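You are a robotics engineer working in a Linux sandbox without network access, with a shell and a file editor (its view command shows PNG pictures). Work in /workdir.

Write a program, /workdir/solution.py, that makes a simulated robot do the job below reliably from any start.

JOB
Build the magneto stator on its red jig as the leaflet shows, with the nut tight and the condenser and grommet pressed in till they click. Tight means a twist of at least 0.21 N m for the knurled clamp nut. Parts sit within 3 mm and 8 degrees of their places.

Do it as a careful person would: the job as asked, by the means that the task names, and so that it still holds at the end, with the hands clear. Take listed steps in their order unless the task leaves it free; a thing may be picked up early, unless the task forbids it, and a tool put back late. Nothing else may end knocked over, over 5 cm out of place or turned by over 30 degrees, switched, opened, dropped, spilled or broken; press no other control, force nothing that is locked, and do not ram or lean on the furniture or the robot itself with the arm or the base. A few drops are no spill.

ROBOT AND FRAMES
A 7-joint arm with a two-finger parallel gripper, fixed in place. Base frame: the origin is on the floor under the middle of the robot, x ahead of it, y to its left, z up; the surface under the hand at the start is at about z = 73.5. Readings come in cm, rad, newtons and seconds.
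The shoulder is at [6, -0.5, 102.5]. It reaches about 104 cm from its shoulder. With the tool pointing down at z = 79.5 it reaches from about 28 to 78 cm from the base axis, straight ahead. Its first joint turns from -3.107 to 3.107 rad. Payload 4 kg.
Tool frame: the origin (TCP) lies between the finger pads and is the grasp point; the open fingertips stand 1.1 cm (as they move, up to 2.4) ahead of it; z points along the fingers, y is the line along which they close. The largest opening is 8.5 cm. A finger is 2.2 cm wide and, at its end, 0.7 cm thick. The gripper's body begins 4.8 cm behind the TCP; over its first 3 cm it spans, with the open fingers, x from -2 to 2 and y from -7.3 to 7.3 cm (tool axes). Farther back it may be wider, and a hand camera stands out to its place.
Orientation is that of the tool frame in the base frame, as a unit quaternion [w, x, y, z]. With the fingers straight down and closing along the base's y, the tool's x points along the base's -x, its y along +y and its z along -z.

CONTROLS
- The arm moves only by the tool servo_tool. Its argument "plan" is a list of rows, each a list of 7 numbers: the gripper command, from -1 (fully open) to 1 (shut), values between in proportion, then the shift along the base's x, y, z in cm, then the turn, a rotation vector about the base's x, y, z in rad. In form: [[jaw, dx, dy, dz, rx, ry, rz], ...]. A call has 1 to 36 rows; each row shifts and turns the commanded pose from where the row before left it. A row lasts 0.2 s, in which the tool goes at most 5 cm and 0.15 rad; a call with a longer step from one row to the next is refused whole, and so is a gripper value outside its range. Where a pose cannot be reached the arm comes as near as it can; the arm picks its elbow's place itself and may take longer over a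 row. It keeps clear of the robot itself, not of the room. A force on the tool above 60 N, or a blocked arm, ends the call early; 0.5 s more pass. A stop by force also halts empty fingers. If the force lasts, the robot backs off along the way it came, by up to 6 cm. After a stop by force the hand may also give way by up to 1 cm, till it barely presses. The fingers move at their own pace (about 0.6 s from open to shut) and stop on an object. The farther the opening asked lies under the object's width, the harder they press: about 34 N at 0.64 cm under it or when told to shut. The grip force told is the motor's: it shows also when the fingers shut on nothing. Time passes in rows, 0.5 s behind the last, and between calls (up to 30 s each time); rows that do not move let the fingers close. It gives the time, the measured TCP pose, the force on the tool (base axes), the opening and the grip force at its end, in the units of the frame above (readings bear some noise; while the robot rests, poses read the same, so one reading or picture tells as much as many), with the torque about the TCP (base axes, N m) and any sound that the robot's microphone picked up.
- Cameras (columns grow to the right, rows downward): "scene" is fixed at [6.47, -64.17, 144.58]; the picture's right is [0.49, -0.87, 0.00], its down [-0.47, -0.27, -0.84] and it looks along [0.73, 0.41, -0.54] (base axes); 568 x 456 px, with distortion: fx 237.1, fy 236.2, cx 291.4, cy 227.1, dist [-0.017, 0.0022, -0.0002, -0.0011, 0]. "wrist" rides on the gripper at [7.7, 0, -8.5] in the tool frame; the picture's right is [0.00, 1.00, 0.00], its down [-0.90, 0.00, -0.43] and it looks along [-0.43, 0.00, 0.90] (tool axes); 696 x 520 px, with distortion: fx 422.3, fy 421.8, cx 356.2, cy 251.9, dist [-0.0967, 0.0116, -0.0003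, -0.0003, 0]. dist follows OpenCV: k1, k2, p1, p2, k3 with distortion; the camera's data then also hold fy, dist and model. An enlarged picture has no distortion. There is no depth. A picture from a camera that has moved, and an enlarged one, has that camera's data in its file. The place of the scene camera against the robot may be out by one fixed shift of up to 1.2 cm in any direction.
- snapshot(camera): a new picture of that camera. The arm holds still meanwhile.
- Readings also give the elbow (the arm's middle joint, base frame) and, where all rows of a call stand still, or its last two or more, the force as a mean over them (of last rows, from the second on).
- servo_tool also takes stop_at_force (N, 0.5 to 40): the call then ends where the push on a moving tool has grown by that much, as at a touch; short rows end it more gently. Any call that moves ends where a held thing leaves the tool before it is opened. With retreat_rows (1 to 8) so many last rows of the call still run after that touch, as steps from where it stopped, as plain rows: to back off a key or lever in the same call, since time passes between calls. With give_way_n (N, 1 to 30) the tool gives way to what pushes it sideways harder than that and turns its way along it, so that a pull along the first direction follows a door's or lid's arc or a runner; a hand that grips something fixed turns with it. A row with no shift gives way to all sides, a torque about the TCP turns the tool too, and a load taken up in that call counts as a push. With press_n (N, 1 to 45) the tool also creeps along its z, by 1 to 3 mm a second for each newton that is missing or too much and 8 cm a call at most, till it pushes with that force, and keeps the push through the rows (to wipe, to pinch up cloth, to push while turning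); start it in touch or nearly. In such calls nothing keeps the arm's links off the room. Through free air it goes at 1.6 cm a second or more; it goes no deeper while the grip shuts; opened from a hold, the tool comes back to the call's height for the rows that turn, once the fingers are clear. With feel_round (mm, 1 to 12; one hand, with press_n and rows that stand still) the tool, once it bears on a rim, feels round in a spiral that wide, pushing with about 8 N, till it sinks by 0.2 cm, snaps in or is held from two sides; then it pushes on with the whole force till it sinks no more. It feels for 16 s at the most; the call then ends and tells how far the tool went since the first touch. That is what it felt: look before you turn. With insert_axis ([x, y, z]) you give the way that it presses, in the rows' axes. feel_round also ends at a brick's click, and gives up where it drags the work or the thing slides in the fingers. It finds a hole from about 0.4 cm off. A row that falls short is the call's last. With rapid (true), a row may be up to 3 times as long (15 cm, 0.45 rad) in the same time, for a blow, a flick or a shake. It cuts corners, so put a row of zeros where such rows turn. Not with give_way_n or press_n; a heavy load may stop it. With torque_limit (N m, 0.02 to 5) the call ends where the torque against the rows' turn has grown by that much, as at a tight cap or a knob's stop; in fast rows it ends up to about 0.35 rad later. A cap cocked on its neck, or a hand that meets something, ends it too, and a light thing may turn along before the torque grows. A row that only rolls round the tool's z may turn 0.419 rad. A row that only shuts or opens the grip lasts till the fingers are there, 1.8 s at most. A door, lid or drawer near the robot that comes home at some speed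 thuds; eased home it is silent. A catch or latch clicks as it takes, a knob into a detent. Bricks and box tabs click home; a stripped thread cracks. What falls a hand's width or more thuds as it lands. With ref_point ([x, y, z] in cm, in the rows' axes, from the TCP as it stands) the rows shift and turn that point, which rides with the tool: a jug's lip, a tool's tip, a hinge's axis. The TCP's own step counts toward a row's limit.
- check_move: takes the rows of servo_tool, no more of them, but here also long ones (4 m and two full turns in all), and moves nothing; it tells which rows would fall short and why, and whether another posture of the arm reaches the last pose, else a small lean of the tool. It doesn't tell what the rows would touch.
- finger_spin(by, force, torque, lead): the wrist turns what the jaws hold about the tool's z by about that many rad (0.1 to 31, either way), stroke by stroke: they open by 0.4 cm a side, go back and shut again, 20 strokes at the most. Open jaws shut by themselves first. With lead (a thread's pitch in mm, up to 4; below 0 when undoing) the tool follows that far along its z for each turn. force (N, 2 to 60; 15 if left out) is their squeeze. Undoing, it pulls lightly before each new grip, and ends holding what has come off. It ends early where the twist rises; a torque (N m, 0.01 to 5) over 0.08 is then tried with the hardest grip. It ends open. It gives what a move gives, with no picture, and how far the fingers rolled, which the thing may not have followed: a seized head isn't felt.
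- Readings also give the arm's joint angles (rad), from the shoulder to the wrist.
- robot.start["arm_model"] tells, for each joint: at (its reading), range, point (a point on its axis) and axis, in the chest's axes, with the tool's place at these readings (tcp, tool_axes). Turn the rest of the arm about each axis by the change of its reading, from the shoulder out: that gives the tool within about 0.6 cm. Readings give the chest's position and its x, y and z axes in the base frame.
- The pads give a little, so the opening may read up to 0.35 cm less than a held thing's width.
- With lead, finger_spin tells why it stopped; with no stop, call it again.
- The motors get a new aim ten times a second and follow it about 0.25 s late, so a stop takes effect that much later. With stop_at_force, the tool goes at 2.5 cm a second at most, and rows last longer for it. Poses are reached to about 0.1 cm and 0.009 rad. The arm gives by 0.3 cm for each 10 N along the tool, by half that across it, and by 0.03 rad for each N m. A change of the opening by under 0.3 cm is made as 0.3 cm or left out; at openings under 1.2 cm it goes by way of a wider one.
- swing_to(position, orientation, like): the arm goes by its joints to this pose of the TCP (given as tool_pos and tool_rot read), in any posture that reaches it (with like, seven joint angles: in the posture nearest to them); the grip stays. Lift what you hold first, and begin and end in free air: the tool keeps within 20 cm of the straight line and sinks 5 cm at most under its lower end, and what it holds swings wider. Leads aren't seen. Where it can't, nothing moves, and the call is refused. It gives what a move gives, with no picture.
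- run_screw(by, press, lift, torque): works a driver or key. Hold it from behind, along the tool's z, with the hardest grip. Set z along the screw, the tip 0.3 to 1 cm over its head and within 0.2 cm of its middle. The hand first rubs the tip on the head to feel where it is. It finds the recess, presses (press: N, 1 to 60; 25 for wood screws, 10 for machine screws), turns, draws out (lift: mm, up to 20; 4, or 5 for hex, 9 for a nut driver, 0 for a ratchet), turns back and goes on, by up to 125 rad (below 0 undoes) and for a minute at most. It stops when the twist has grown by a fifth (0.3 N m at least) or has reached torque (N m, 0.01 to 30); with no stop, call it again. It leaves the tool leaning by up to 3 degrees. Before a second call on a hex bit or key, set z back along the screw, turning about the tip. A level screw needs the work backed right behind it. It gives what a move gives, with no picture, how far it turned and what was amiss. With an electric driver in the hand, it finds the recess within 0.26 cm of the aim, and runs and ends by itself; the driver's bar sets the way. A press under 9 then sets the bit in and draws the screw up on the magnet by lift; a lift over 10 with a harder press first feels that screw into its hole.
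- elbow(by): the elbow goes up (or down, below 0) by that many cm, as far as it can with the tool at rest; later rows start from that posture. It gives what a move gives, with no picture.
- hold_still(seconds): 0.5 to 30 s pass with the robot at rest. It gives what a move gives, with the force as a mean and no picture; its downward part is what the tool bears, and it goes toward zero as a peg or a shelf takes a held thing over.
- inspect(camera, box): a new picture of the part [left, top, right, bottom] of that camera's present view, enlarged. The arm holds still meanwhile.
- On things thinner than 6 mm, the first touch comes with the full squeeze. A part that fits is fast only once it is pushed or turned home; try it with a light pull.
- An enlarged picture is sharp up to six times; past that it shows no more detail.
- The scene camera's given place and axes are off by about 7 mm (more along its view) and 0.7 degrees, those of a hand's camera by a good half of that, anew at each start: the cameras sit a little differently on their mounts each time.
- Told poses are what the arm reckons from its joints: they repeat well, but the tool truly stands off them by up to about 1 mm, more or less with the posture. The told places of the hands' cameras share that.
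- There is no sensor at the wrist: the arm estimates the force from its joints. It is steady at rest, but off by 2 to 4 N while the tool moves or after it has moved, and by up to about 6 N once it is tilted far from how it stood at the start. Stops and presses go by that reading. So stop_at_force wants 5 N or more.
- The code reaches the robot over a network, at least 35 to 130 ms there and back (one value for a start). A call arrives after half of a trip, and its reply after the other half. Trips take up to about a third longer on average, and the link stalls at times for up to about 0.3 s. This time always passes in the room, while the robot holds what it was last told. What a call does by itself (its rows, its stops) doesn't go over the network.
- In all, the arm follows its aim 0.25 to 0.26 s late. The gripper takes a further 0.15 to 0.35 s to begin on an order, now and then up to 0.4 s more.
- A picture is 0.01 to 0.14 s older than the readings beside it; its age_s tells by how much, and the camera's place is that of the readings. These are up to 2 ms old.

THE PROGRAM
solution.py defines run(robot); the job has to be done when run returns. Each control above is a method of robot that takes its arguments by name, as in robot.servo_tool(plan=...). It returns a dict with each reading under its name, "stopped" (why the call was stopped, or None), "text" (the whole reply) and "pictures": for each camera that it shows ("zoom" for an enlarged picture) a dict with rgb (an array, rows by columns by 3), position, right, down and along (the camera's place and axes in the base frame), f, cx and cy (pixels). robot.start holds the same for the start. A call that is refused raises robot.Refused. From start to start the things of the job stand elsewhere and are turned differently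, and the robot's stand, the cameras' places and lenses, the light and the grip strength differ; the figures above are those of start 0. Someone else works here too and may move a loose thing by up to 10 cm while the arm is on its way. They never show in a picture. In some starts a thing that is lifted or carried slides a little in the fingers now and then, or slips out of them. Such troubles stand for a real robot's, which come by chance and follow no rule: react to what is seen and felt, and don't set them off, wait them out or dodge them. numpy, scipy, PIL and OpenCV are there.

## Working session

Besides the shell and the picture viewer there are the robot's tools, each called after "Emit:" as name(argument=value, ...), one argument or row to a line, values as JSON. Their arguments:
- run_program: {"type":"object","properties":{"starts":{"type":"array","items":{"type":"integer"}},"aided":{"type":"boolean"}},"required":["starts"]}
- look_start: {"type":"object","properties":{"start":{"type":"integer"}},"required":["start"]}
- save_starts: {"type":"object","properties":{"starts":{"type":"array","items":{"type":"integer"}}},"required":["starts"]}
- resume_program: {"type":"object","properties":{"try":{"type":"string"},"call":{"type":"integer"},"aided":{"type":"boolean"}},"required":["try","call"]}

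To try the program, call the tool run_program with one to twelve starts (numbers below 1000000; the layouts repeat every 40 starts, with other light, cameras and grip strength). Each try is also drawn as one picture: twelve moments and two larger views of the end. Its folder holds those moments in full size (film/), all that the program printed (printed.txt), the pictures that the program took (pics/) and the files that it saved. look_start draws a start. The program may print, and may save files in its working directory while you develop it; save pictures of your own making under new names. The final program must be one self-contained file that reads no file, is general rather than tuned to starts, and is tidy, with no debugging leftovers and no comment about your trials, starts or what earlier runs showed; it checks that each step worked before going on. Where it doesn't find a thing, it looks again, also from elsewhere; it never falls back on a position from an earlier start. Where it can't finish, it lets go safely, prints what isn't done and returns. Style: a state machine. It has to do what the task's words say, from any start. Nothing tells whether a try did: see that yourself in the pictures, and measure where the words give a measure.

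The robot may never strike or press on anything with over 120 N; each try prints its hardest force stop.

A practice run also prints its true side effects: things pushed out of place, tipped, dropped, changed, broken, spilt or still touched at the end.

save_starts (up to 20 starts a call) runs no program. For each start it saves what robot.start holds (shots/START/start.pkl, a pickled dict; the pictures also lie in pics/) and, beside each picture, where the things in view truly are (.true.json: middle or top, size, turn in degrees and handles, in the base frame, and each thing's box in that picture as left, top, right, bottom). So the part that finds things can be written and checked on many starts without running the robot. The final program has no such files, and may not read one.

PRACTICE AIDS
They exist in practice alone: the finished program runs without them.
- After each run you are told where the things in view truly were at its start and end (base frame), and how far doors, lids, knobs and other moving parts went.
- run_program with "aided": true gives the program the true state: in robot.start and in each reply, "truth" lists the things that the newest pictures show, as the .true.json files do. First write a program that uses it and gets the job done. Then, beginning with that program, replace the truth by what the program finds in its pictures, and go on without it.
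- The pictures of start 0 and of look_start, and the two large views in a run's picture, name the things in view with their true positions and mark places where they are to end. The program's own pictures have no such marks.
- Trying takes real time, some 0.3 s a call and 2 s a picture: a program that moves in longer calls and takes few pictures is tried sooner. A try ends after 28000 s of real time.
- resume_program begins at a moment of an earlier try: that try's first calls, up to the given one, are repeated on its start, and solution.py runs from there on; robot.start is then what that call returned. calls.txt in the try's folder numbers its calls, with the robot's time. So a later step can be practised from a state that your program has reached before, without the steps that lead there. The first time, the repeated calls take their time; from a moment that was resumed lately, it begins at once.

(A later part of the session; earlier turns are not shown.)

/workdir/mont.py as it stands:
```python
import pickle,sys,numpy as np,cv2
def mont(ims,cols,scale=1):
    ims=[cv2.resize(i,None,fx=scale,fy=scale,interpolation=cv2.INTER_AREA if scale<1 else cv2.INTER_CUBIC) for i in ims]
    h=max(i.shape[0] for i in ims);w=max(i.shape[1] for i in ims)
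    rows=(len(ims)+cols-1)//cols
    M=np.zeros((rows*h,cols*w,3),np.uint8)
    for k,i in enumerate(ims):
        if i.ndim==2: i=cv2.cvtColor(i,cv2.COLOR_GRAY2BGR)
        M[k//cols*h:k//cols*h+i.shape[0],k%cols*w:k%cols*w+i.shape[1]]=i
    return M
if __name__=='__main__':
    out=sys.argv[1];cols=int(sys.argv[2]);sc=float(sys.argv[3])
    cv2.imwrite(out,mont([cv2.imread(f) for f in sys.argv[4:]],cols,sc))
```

View /workdir/v/a.png

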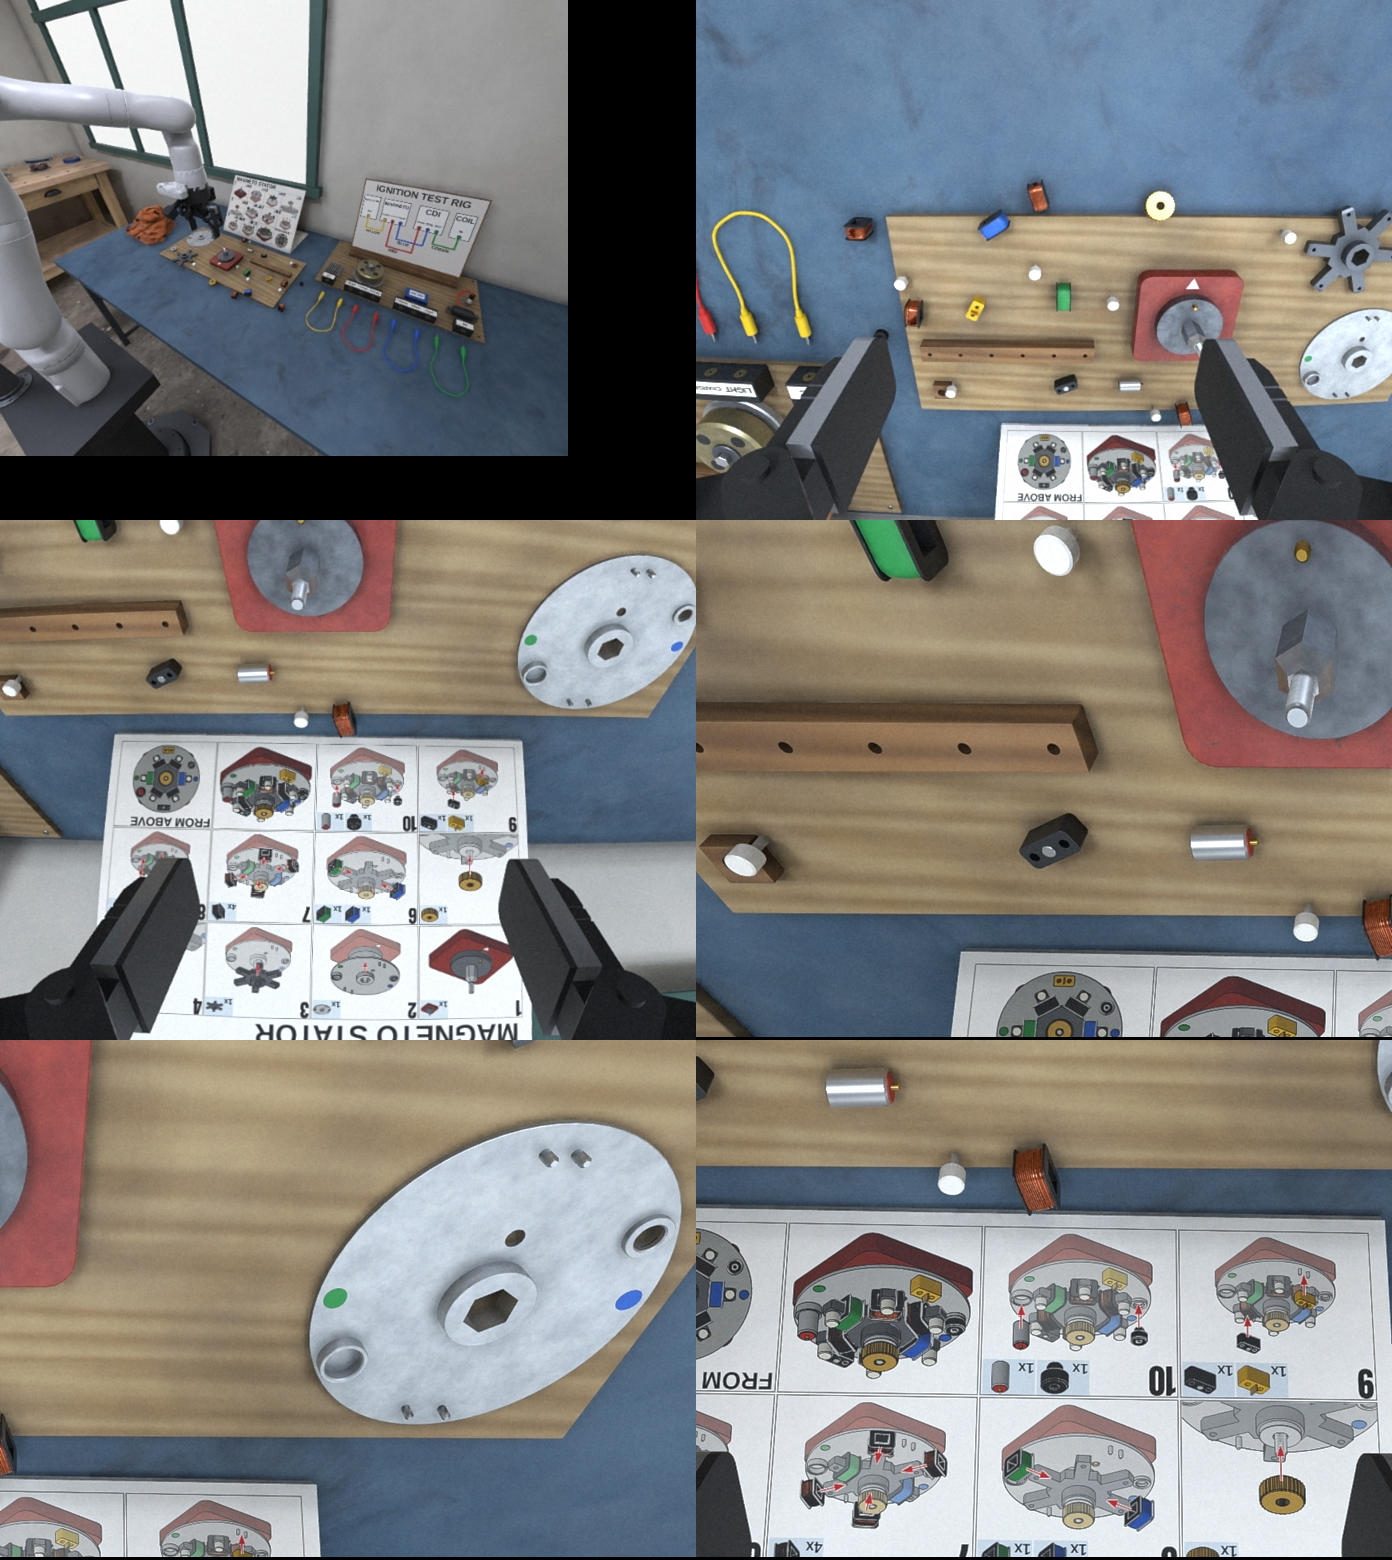

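```bash
cd /workdir; cat > solution.py <<'E'
import numpy as np, cv2, json
from scipy.spatial.transform import Rotation as Rot
def R_of(r):
    q=r['tool_rot']; return Rot.from_quat([q[1],q[2],q[3],q[0]])
DOWN=Rot.from_quat([0,1,0,0])
def run(robot):
    st=robot.start
    cur=[np.array(st['tool_pos']),R_of(st)]
    def go(p,R,jaw=-1):
        p=np.array(p,float)
        d=p-cur[0]; rv=(R*cur[1].inv()).as_rotvec()
        n=int(max(np.linalg.norm(d)/4.5,np.linalg.norm(rv)/0.14))+1
        rows=[[jaw,*(d/n),*(rv/n)]]*n
        r=robot.servo_tool(plan=[list(map(float,x)) for x in rows])
        cur[0]=p;cur[1]=R
        return r
    R=Rot.from_euler('y',-25,degrees=True)*DOWN
    r=go([62,5,100],R)
    print(r.keys(), r['pictures'].keys(), r.get('truth'))
    xs=[(405,530),(305,425),(205,325),(95,225)]
    for y0,y1 in ((205,320),(305,410)):
        for x0,x1 in xs:
            robot.inspect(camera='wrist',box=[x0,y0,x1,y1])
    R=Rot.from_euler('y',-40,degrees=True)*DOWN
    r=go([64,5,103],R)
    r=robot.snapshot(camera='wrist')
    for x0,x1 in ((330,560),(130,360)):
        for y0,y1 in ((180,330),(270,420)):
            robot.inspect(camera='wrist',box=[x0,y0,x1,y1])
E
```

```text
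(no output)
```

Emit:
run_program(
  starts=[0],
  aided=true,
)

```text
start 0: the program ran to its end; ended at 4 s after 15 calls; force stops 0; side effects: none; picture: runs/005_start0/film.png
truly, at the start (base frame, cm): stator back plate middle [70.0, 25.5, 75.1], turned -90.0 degrees; six pole core middle [55.1, 19.9, 75.5], turned 85.0 degrees; thick clamp washer middle [56.5, 29.5, 75.5], turned -90.0 degrees; green charge coil middle [60.3, -11.6, 75.6], turned -90.0 degrees; white locking peg middle [57.1, -14.6, 75.6], turned -150.0 degrees; copper lighting coil middle [49.4, -14.2, 74.6], turned 106.0 degrees; white locking peg middle [52.9, 11.3, 75.6], turned -145.0 degrees; copper lighting coil middle [52.7, -32.8, 74.9], turned 176.0 degrees; white locking peg middle [60.8, -6.3, 75.6], turned 53.0 degrees; blue battery coil middle [52.0, -18.6, 75.6], turned 33.0 degrees; white locking peg middle [77.6, 0.3, 75.6], turned 168.0 degrees; copper lighting coil middle [78.2, 4.2, 75.6], turned -74.0 degrees; white locking peg middle [73.6, -25.1, 75.6], turned 35.0 degrees; copper lighting coil middle [62.6, -28.2, 75.6], turned 83.0 degrees; white locking peg middle [58.4, -28.8, 75.6], turned -10.0 degrees; black pulse pickup middle [73.2, -11.1, 75.3], turned -65.0 degrees
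truly, at the end (base frame, cm): stator back plate middle [70.0, 25.5, 75.1], turned -90.0 degrees; six pole core middle [55.1, 19.9, 75.5], turned 85.0 degrees; green charge coil middle [60.3, -11.6, 75.6], turned -90.0 degrees; copper lighting coil middle [49.4, -14.2, 74.6], turned 106.0 degrees; copper lighting coil middle [52.7, -32.8, 74.9], turned 176.0 degrees; blue battery coil middle [52.0, -18.6, 75.6], turned 33.0 degrees; white locking peg middle [77.6, 0.3, 75.6], turned 168.0 degrees; copper lighting coil middle [78.2, 4.2, 75.6], turned -74.0 degrees; copper lighting coil middle [62.6, -28.2, 75.6], turned 83.0 degrees; black pulse pickup middle [73.2, -11.1, 75.3], turned -65.0 degrees; yellow terminal block middle [62.1, -21.3, 75.4], turned -28.0 degrees; knurled clamp nut middle [50.3, -2.1, 74.5], turned -139.0 degrees; silver condenser middle [73.2, -3.1, 75.3], turned 159.0 degrees; red stator jig middle [63.0, 2.0, 78.6], turned -90.0 degrees; stator parts board middle [65.0, 2.0, 74.8], turned -90.0 degrees; stator leaflet middle [91.7, 1.2, 86.8], turned -91.0 degrees
t_keys(['stopped', 'text', 'time_s', 'tool_pos', 'tool_rot', 'contact_force', 'moment', 'grip_width', 'finger_force', 'joint angles', 'elbow', "joints allow a turn about the tool's z of", 'chest position', 'chest axes', 'truth', 'pictures']) dict_keys([]) [{'name': 'stator back plate', 'centre': [70.0, 25.5, 75.1], 'size': [14.4, 14.4, 1.2], 'yaw': -90.0, 'tilt': 0, 'foot_top_z': [74.5, 75.7]}, {'name': 'six pole core', 'centre': [55.1, 19.9, 75.5], 'size': [11.0, 10.1, 2.0], 'yaw': 85.0, 'tilt': 0, 'foot_top_z': [74.5, 76.5]}, {'name': 'thick clamp washer', 'centre': [56.5, 29.5, 75.5], 'size': [2.8, 2.8, 0.4], 'yaw': -90.0, 'tilt': 0, 'foot_top_z': [75.3, 75.7]}, {'name': 'green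 charge coil', 'centre': [60.3, -11.6, 75.6], 'size': [1.5, 2.8, 2.2], 'yaw': -90.0, 'tilt': 0, 'foot_top_z': [74.5, 76.7]}, {'name': 'white locking peg', 'centre': [57.1, -14.6, 75.6], 'size': [1.2, 1.2, 2.2], 'yaw': -150.0, 'tilt': 0, 'foot_top_z': [74.5, 76.7]}, {'name': 'copper lighting coil', 'centre': [49.4, -14.2, 74.6], 'size': [1.5, 2.8, 2.2], 'yaw': 106.0, 'tilt': 0, 'foot_top_z': [73.5, 75.7]}, {'name': 'white locking peg', 'centre': [52.9, 11.3, 75.6], 'size': [1.2, 1.2, 2.2], 'yaw': -145.0, 'tilt': 0, 'foot_top_z': [74.5, 76.7]}, {'name': 'copper lighting coil', 'centre': [52.7, -32.8, 74.9], 'size': [1.5, 2.8, 2.2], 'yaw': 176.0, 'tilt': 90, 'foot_top_z': [73.5, 76.3]}, {'name': 'white locking peg', 'centre': [60.8, -6.3, 75.6], 'size': [1.2, 1.2, 2.2], 'yaw': 53.0, 'tilt': 0, 'foot_top_z': [74.5, 76.7]}, {'name': 'blue battery coil', 'centre': [52.0, -18.6, 75.6], 'size': [1.5, 2.8, 2.2], 'yaw': 33.0, 'tilt': 0, 'foot_top_z': [74.5, 76.7]}, {'name': 'white locking peg', 'centre': [77.6, 0.3, 75.6], 'size': [1.2, 1.2, 2.2], 'yaw': 168.0, 'tilt': 0, 'foot_top_z': [74.5, 76.7]}, {'name': 'copper lighting coil', 'centre': [78.2, 4.2, 75.6], 'size': [1.5, 2.8, 2.2], 'yaw': -74.0, 'tilt': 0, 'foot_top_z': [74.5, 76.7]}, {'name': 'white locking peg', 'centre': [73.6, -25.1, 75.6], 'size': [1.2, 1.2, 2.2], 'yaw': 35.0, 'tilt': 0, 'foot_top_z': [74.5, 76.7]}, {'name': 'copper lighting coil', 'centre': [62.6, -28.2, 75.6], 'size': [1.5, 2.8, 2.2], 'yaw': 83.0, 'tilt': 0, 'foot_top_z': [74.5, 76.7]}, {'name': 'white locking peg', 'centre': [58.4, -28.8, 75.6], 'size': [1.2, 1.2, 2.2], 'yaw': -10.0, 'tilt': 0, 'foot_top_z': [74.5, 76.7]}, {'name': 'black pulse pickup', 'centre': [73.2, -11.1, 75.3], 'size': [2.8, 1.3, 1.5], 'yaw': -65.0, 'tilt': 0, 'foot_top_z': [74.5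, 76.0]}]
```

```bash
cd /workdir; ls runs/005_start0/pics/*.png; python3 - <<'E'
import cv2,glob
from mont import mont
fs=sorted(glob.glob('runs/005_start0/pics/*zoom.png'))
ims=[cv2.rotate(cv2.imread(f),cv2.ROTATE_180) for f in fs]
cv2.imwrite('v/a.png',mont(ims[:4],2))
cv2.imwrite('v/b.png',mont(ims[4:8],2))
cv2.imwrite('v/c.png',mont(ims[8:],2))
E
```

```text
runs/005_start0/pics/000_scene.png
runs/005_start0/pics/000_wrist.png
runs/005_start0/pics/002_zoom.png
runs/005_start0/pics/003_zoom.png
runs/005_start0/pics/004_zoom.png
runs/005_start0/pics/005_zoom.png
runs/005_start0/pics/006_zoom.png
runs/005_start0/pics/007_zoom.png
runs/005_start0/pics/008_zoom.png
runs/005_start0/pics/009_zoom.png
runs/005_start0/pics/011_wrist.png
runs/005_start0/pics/012_zoom.png
runs/005_start0/pics/013_zoom.png
runs/005_start0/pics/014_zoom.png
runs/005_start0/pics/015_zoom.png
```

View /workdir/v/a.png

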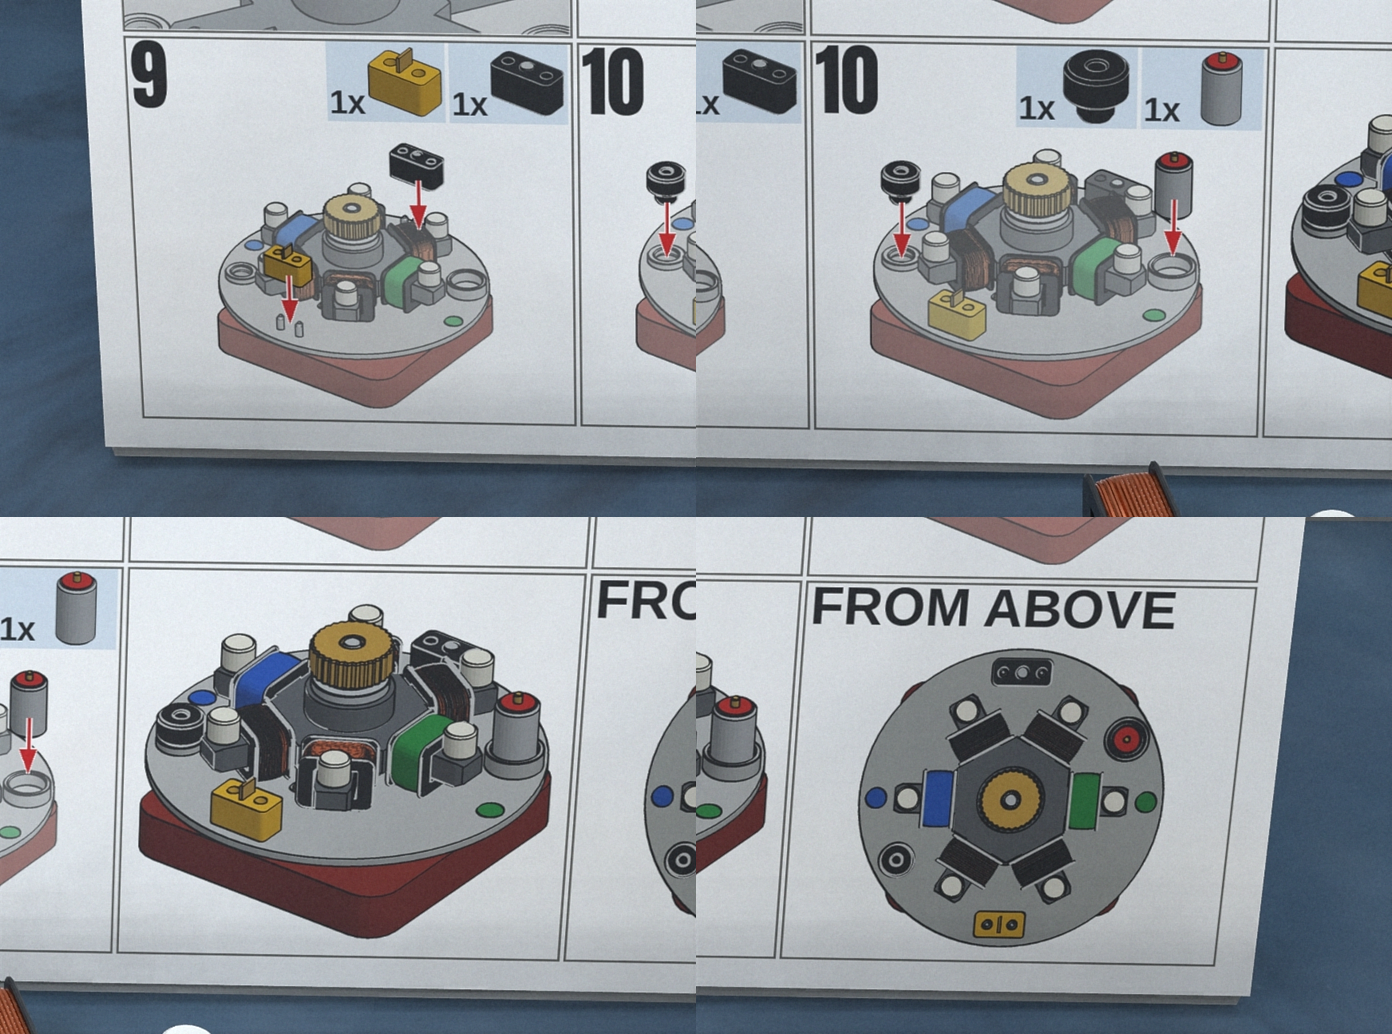

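View /workdir/v/b.png

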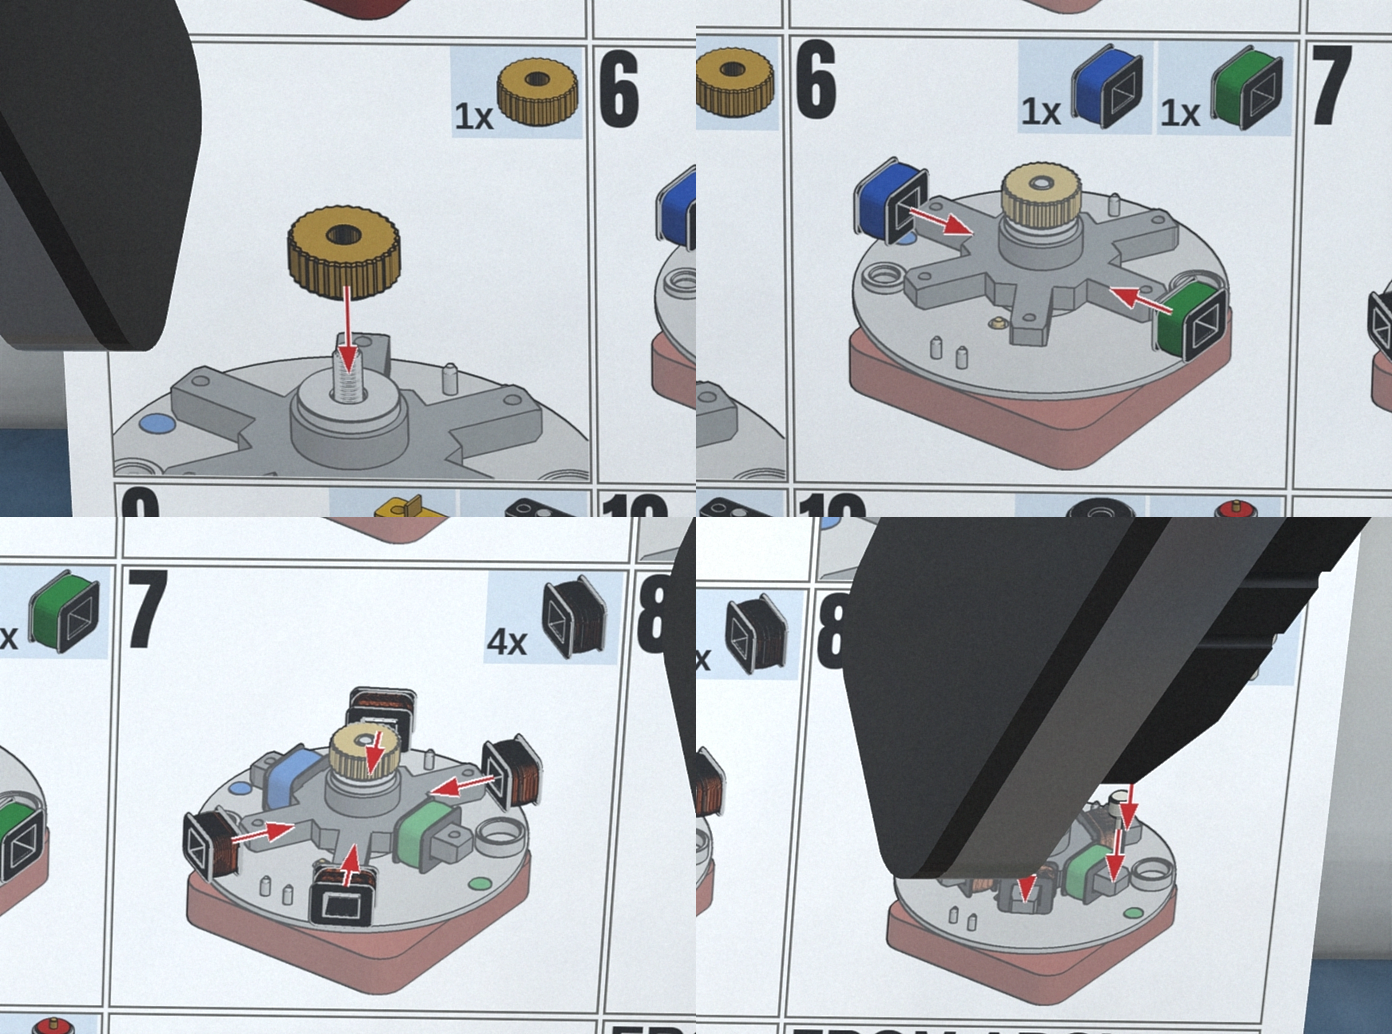

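View /workdir/v/c.png

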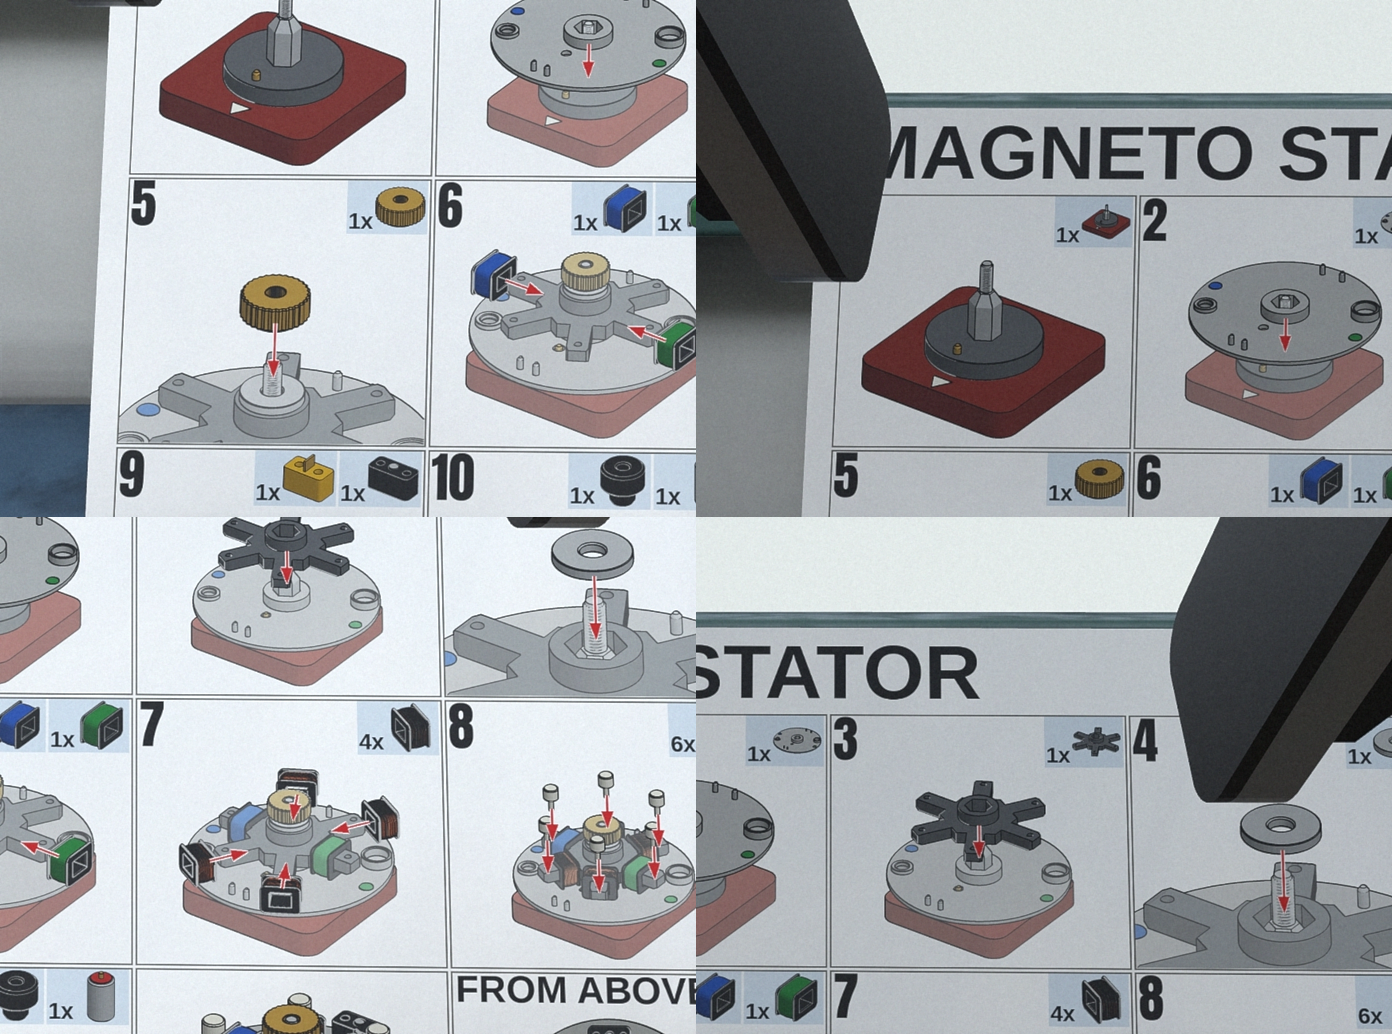

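```bash
cd /workdir
cat > xlib.py <<'E'
import numpy as np, cv2, json, pickle
from scipy.spatial.transform import Rotation as Rot
DOWN=Rot.from_quat([0,1,0,0]).as_matrix()
def Rz(a): return Rot.from_euler('z',a).as_matrix()
def Ry(a): return Rot.from_euler('y',a).as_matrix()
def Rx(a): return Rot.from_euler('x',a).as_matrix()
CP=np.array([7.75,0,-8.5]); CA=np.array([-0.4302,0,0.9027]); CD=np.array([-0.9027,0,-0.4302]);CR=np.array([0,1.,0])
class X:
    def __init__(s,robot):
        s.r=robot; st=robot.start; s.p=np.array(st['tool_pos']); s.yaw=0.; s.tilt=0.; s.jaw=-1; s.last=st
        q=st['tool_rot']; s.R=Rot.from_quat([q[1],q[2],q[3],q[0]]).as_matrix()
    def ori(s,yaw,tilt): return Rz(yaw)@Ry(tilt)@DOWN
    def go(s,p,yaw=None,tilt=None,jaw=None,step=4.5,**kw):
        p=np.array(p,float); yaw=s.yaw if yaw is None else yaw; tilt=s.tilt if tilt is None else tilt
        if jaw is not None: s.jaw=jaw
        n=int(max(np.linalg.norm(p-s.p)/step,np.hypot(yaw-s.yaw,tilt-s.tilt)/0.13))+1
        rows=[];R=s.R
        for i in range(1,n+1):
            Rn=s.ori(s.yaw+(yaw-s.yaw)*i/n,s.tilt+(tilt-s.tilt)*i/n)
            rows.append([float(v) for v in [s.jaw,*((p-s.p)/n),*Rot.from_matrix(Rn@R.T).as_rotvec()]]);R=Rn
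        for k in range(0,n,36): r=s.r.servo_tool(plan=rows[k:k+36],**kw)
        s.p,s.yaw,s.tilt,s.R=p,yaw,tilt,R; s.last=r
        print('go',np.round(p,2),round(yaw,2),round(tilt,2),'->',r['tool_pos'],r['joint angles'],r['contact_force'],r['grip_width'],r['stopped'])
        return r
    def view(s,t,yaw,tilt=0,d=14,half=2.5,safe=None):
        R=s.ori(yaw,tilt); p=np.array(t)-R@(CP+CA*d)
        if safe:
            s.go([*s.p[:2],max(safe,s.p[2])]); s.go([*p[:2],max(safe,p[2])],yaw,tilt)
        s.go(p,yaw,tilt)
        h=422*half/d
        return s.r.inspect(camera='wrist',box=[int(356-h*1.34),int(252-h),int(356+h*1.34),int(252+h)])
E
cat > prog.py <<'E'
def run(robot):
    x=X(robot)
    T=dict(jig=([63,2,78.5],4.5,20),plate=([70,25.5,75],7.5,20),core=([55.1,19.9,75.5],6,18),washer=([56.5,29.5,75.5],2,15),nut=([50.3,-2.1,74.5],2,15),
      green=([60.3,-11.6,75.6],2,15),term=([62.1,-21.3,75.4],2,15),peg=([57.1,-14.6,75.6],2,15),pickup=([73.2,-11.1,75.3],2,15),cond=([73.2,-3.1,75.3],2,15),cu=([52.7,-32.8,74.9],2,15))
    ys=[0.9,2.4,3.9,5.4]
    for k,(t,h,d) in T.items():
        for i,y in enumerate(ys):
            x.view(t,y,0,d,h,safe=86 if i==0 else None)
        ys=ys[::-1]
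    x.go([*x.p[:2],90]);x.go([55,-5,90],1.6)
    robot.snapshot(camera='scene')
E
cat xlib.py prog.py > solution.py
```

```text
(no output)
```

Emit:
run_program(
  starts=[0],
)

```text
start 0: the program ran to its end; ended at 149 s after 113 calls; force stops 0; side effects: none; picture: runs/006_start0/film.png
truly, at the start (base frame, cm): stator back plate middle [70.0, 25.5, 75.1], turned -90.0 degrees; six pole core middle [55.1, 19.9, 75.5], turned 85.0 degrees; thick clamp washer middle [56.5, 29.5, 75.5], turned -90.0 degrees; green charge coil middle [60.3, -11.6, 75.6], turned -90.0 degrees; white locking peg middle [57.1, -14.6, 75.6], turned -150.0 degrees; copper lighting coil middle [49.4, -14.2, 74.6], turned 106.0 degrees; white locking peg middle [52.9, 11.3, 75.6], turned -145.0 degrees; copper lighting coil middle [52.7, -32.8, 74.9], turned 176.0 degrees; white locking peg middle [60.8, -6.3, 75.6], turned 53.0 degrees; blue battery coil middle [52.0, -18.6, 75.6], turned 33.0 degrees; white locking peg middle [77.6, 0.3, 75.6], turned 168.0 degrees; copper lighting coil middle [78.2, 4.2, 75.6], turned -74.0 degrees; white locking peg middle [73.6, -25.1, 75.6], turned 35.0 degrees; copper lighting coil middle [62.6, -28.2, 75.6], turned 83.0 degrees; white locking peg middle [58.4, -28.8, 75.6], turned -10.0 degrees; black pulse pickup middle [73.2, -11.1, 75.3], turned -65.0 degrees
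truly, at the end (base frame, cm): stator back plate middle [70.0, 25.5, 75.1], turned -90.0 degrees; six pole core middle [55.1, 19.9, 75.5], turned 85.0 degrees; thick clamp washer middle [56.5, 29.5, 75.5], turned -90.0 degrees; green charge coil middle [60.3, -11.6, 75.6], turned -90.0 degrees; white locking peg middle [57.1, -14.6, 75.6], turned -150.0 degrees; copper lighting coil middle [49.4, -14.2, 74.6], turned 106.0 degrees; white locking peg middle [52.9, 11.3, 75.6], turned -145.0 degrees; copper lighting coil middle [52.7, -32.8, 74.9], turned 176.0 degrees; white locking peg middle [60.8, -6.3, 75.6], turned 53.0 degrees; blue battery coil middle [52.0, -18.6, 75.6], turned 33.0 degrees; white locking peg middle [77.6, 0.3, 75.6], turned 168.0 degrees; copper lighting coil middle [78.2, 4.2, 75.6], turned -74.0 degrees; copper lighting coil middle [62.6, -28.2, 75.6], turned 83.0 degrees; black pulse pickup middle [73.2, -11.1, 75.3], turned -65.0 degrees; yellow terminal block middle [62.1, -21.3, 75.4], turned -28.0 degrees; knurled clamp nut middle [50.3, -2.1, 74.5], turned -139.0 degrees
.19, 1.115, -0.175, 0.597, 0.159, 1.438, -2.147] [-1.2, 0.5, 0.3] 8.52 None
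go [ 74.01 -10.08  80.34] 0.9 0 -> [74.03, -10.07, 80.28] [-0.194, 1.161, -0.162, 0.682, 0.155, 1.306, -2.15] [-0.2, 0.1, 2.7] 8.52 None
go [ 72.24 -10.22  80.34] 2.4 0 -> [72.26, -10.13, 80.42] [-0.302, 1.138, -0.463, 0.805, 0.44, 1.272, -0.782] [-0.2, -0.1, 1.1] 8.52 None
go [ 72.26 -11.99  80.34] 3.9 0 -> [72.25, -11.99, 80.34] [-0.391, 1.196, -0.703, 0.777, 0.668, 1.333, 0.668] [-0.9, 0.7, 0.5] 8.52 None
go [ 74.02 -12.1   80.34] 5.4 0 -> [74.07, -12.01, 80.36] [-0.382, 1.286, -0.895, 0.628, 0.85, 1.447, 2.161] [-0.5, 0.1, 1.3] 8.52 None
go [ 74.02 -12.1   86.  ] 5.4 0 -> [74.02, -12.12, 86.0] [-0.358, 1.229, -0.894, 0.545, 0.82, 1.553, 2.199] [-0.1, 0.1, 0.8] 8.52 None
go [74.02 -4.1  86.  ] 5.4 0 -> [74.06, -4.13, 86.1] [-0.271, 1.206, -0.916, 0.628, 0.836, 1.527, 2.042] [1.2, -0.8, 1.1] 8.52 None
go [74.02 -4.1  80.34] 5.4 0 -> [74.02, -4.13, 80.43] [-0.29, 1.258, -0.888, 0.709, 0.845, 1.414, 2.011] [1.5, -0.3, 2.5] 8.52 None
go [72.26 -3.99 80.34] 3.9 0 -> [72.2, -3.99, 80.37] [-0.286, 1.169, -0.695, 0.84, 0.656, 1.304, 0.527] [1.6, -0.1, 0.2] 8.52 None
go [72.24 -2.22 80.34] 2.4 0 -> [72.27, -2.15, 80.36] [-0.178, 1.11, -0.415, 0.859, 0.394, 1.234, -0.894] [0.8, 0.1, 1.8] 8.52 None
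go [74.01 -2.08 80.34] 0.9 0 -> [74.02, -1.96, 80.39] [-0.068, 1.131, -0.122, 0.742, 0.119, 1.271, -2.262] [-1.4, -0.1, 0.7] 8.52 None
go [74.01 -2.08 86.  ] 0.9 0 -> [74.06, -2.01, 86.03] [-0.065, 1.08, -0.117, 0.667, 0.106, 1.395, -2.25] [0.1, 0.6, 0.3] 8.52 None
go [ 53.51 -31.78  86.  ] 0.9 0 -> [53.47, -31.64, 86.01] [-0.677, 0.789, -0.159, 1.3, 0.124, 1.058, -1.735] [0.9, 0.9, 1.6] 8.52 None
go [ 53.51 -31.78  79.94] 0.9 0 -> [53.53, -31.72, 79.96] [-0.675, 0.873, -0.159, 1.349, 0.152, 0.929, -1.759] [0.2, -0.3, 0.7] 8.52 None
go [ 51.74 -31.92  79.94] 2.4 0 -> [51.72, -31.82, 79.91] [-0.897, 0.915, -0.538, 1.401, 0.517, 0.965, -0.504] [0.0, -0.1, 0.8] 8.52 None
go [ 51.76 -33.69  79.94] 3.9 0 -> [51.71, -33.6, 79.94] [-1.056, 1.045, -0.873, 1.347, 0.822, 1.124, 0.841] [0.1, 0.3, 1.1] 8.52 None
go [ 53.52 -33.8   79.94] 5.4 0 -> [53.53, -33.77, 79.97] [-1.089, 1.182, -1.119, 1.272, 1.044, 1.293, 2.244] [-0.5, 0.4, 0.9] 8.52 None
go [ 53.52 -33.8   90.  ] 5.4 0 -> [53.54, -33.78, 89.96] [-1.084, 1.061, -1.199, 1.164, 0.956, 1.471, 2.307] [-0.3, -0.2, 1.3] 8.52 None
go [55. -5. 90.] 1.6 0 -> [55.01, -4.95, 89.94] [-0.323, 0.604, -0.347, 1.56, 0.227, 1.018, -1.628] [1.2, -1.9, 1.3] 8.52 None
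```

```bash
cd /workdir; python3 - <<'E'
import cv2,glob
from mont import mont
fs=sorted(glob.glob('runs/006_start0/pics/*zoom.png'))
print(len(fs))
ims=[cv2.imread(f) for f in fs]
cv2.imwrite('v/a.png',mont(ims[:4],2))
cv2.imwrite('v/b.png',mont(ims[4:12],4,0.7))
cv2.imwrite('v/c.png',mont(ims[12:28],4,0.7))
cv2.imwrite('v/d.png',mont(ims[28:],4,0.7))
E
```

```text
44
```

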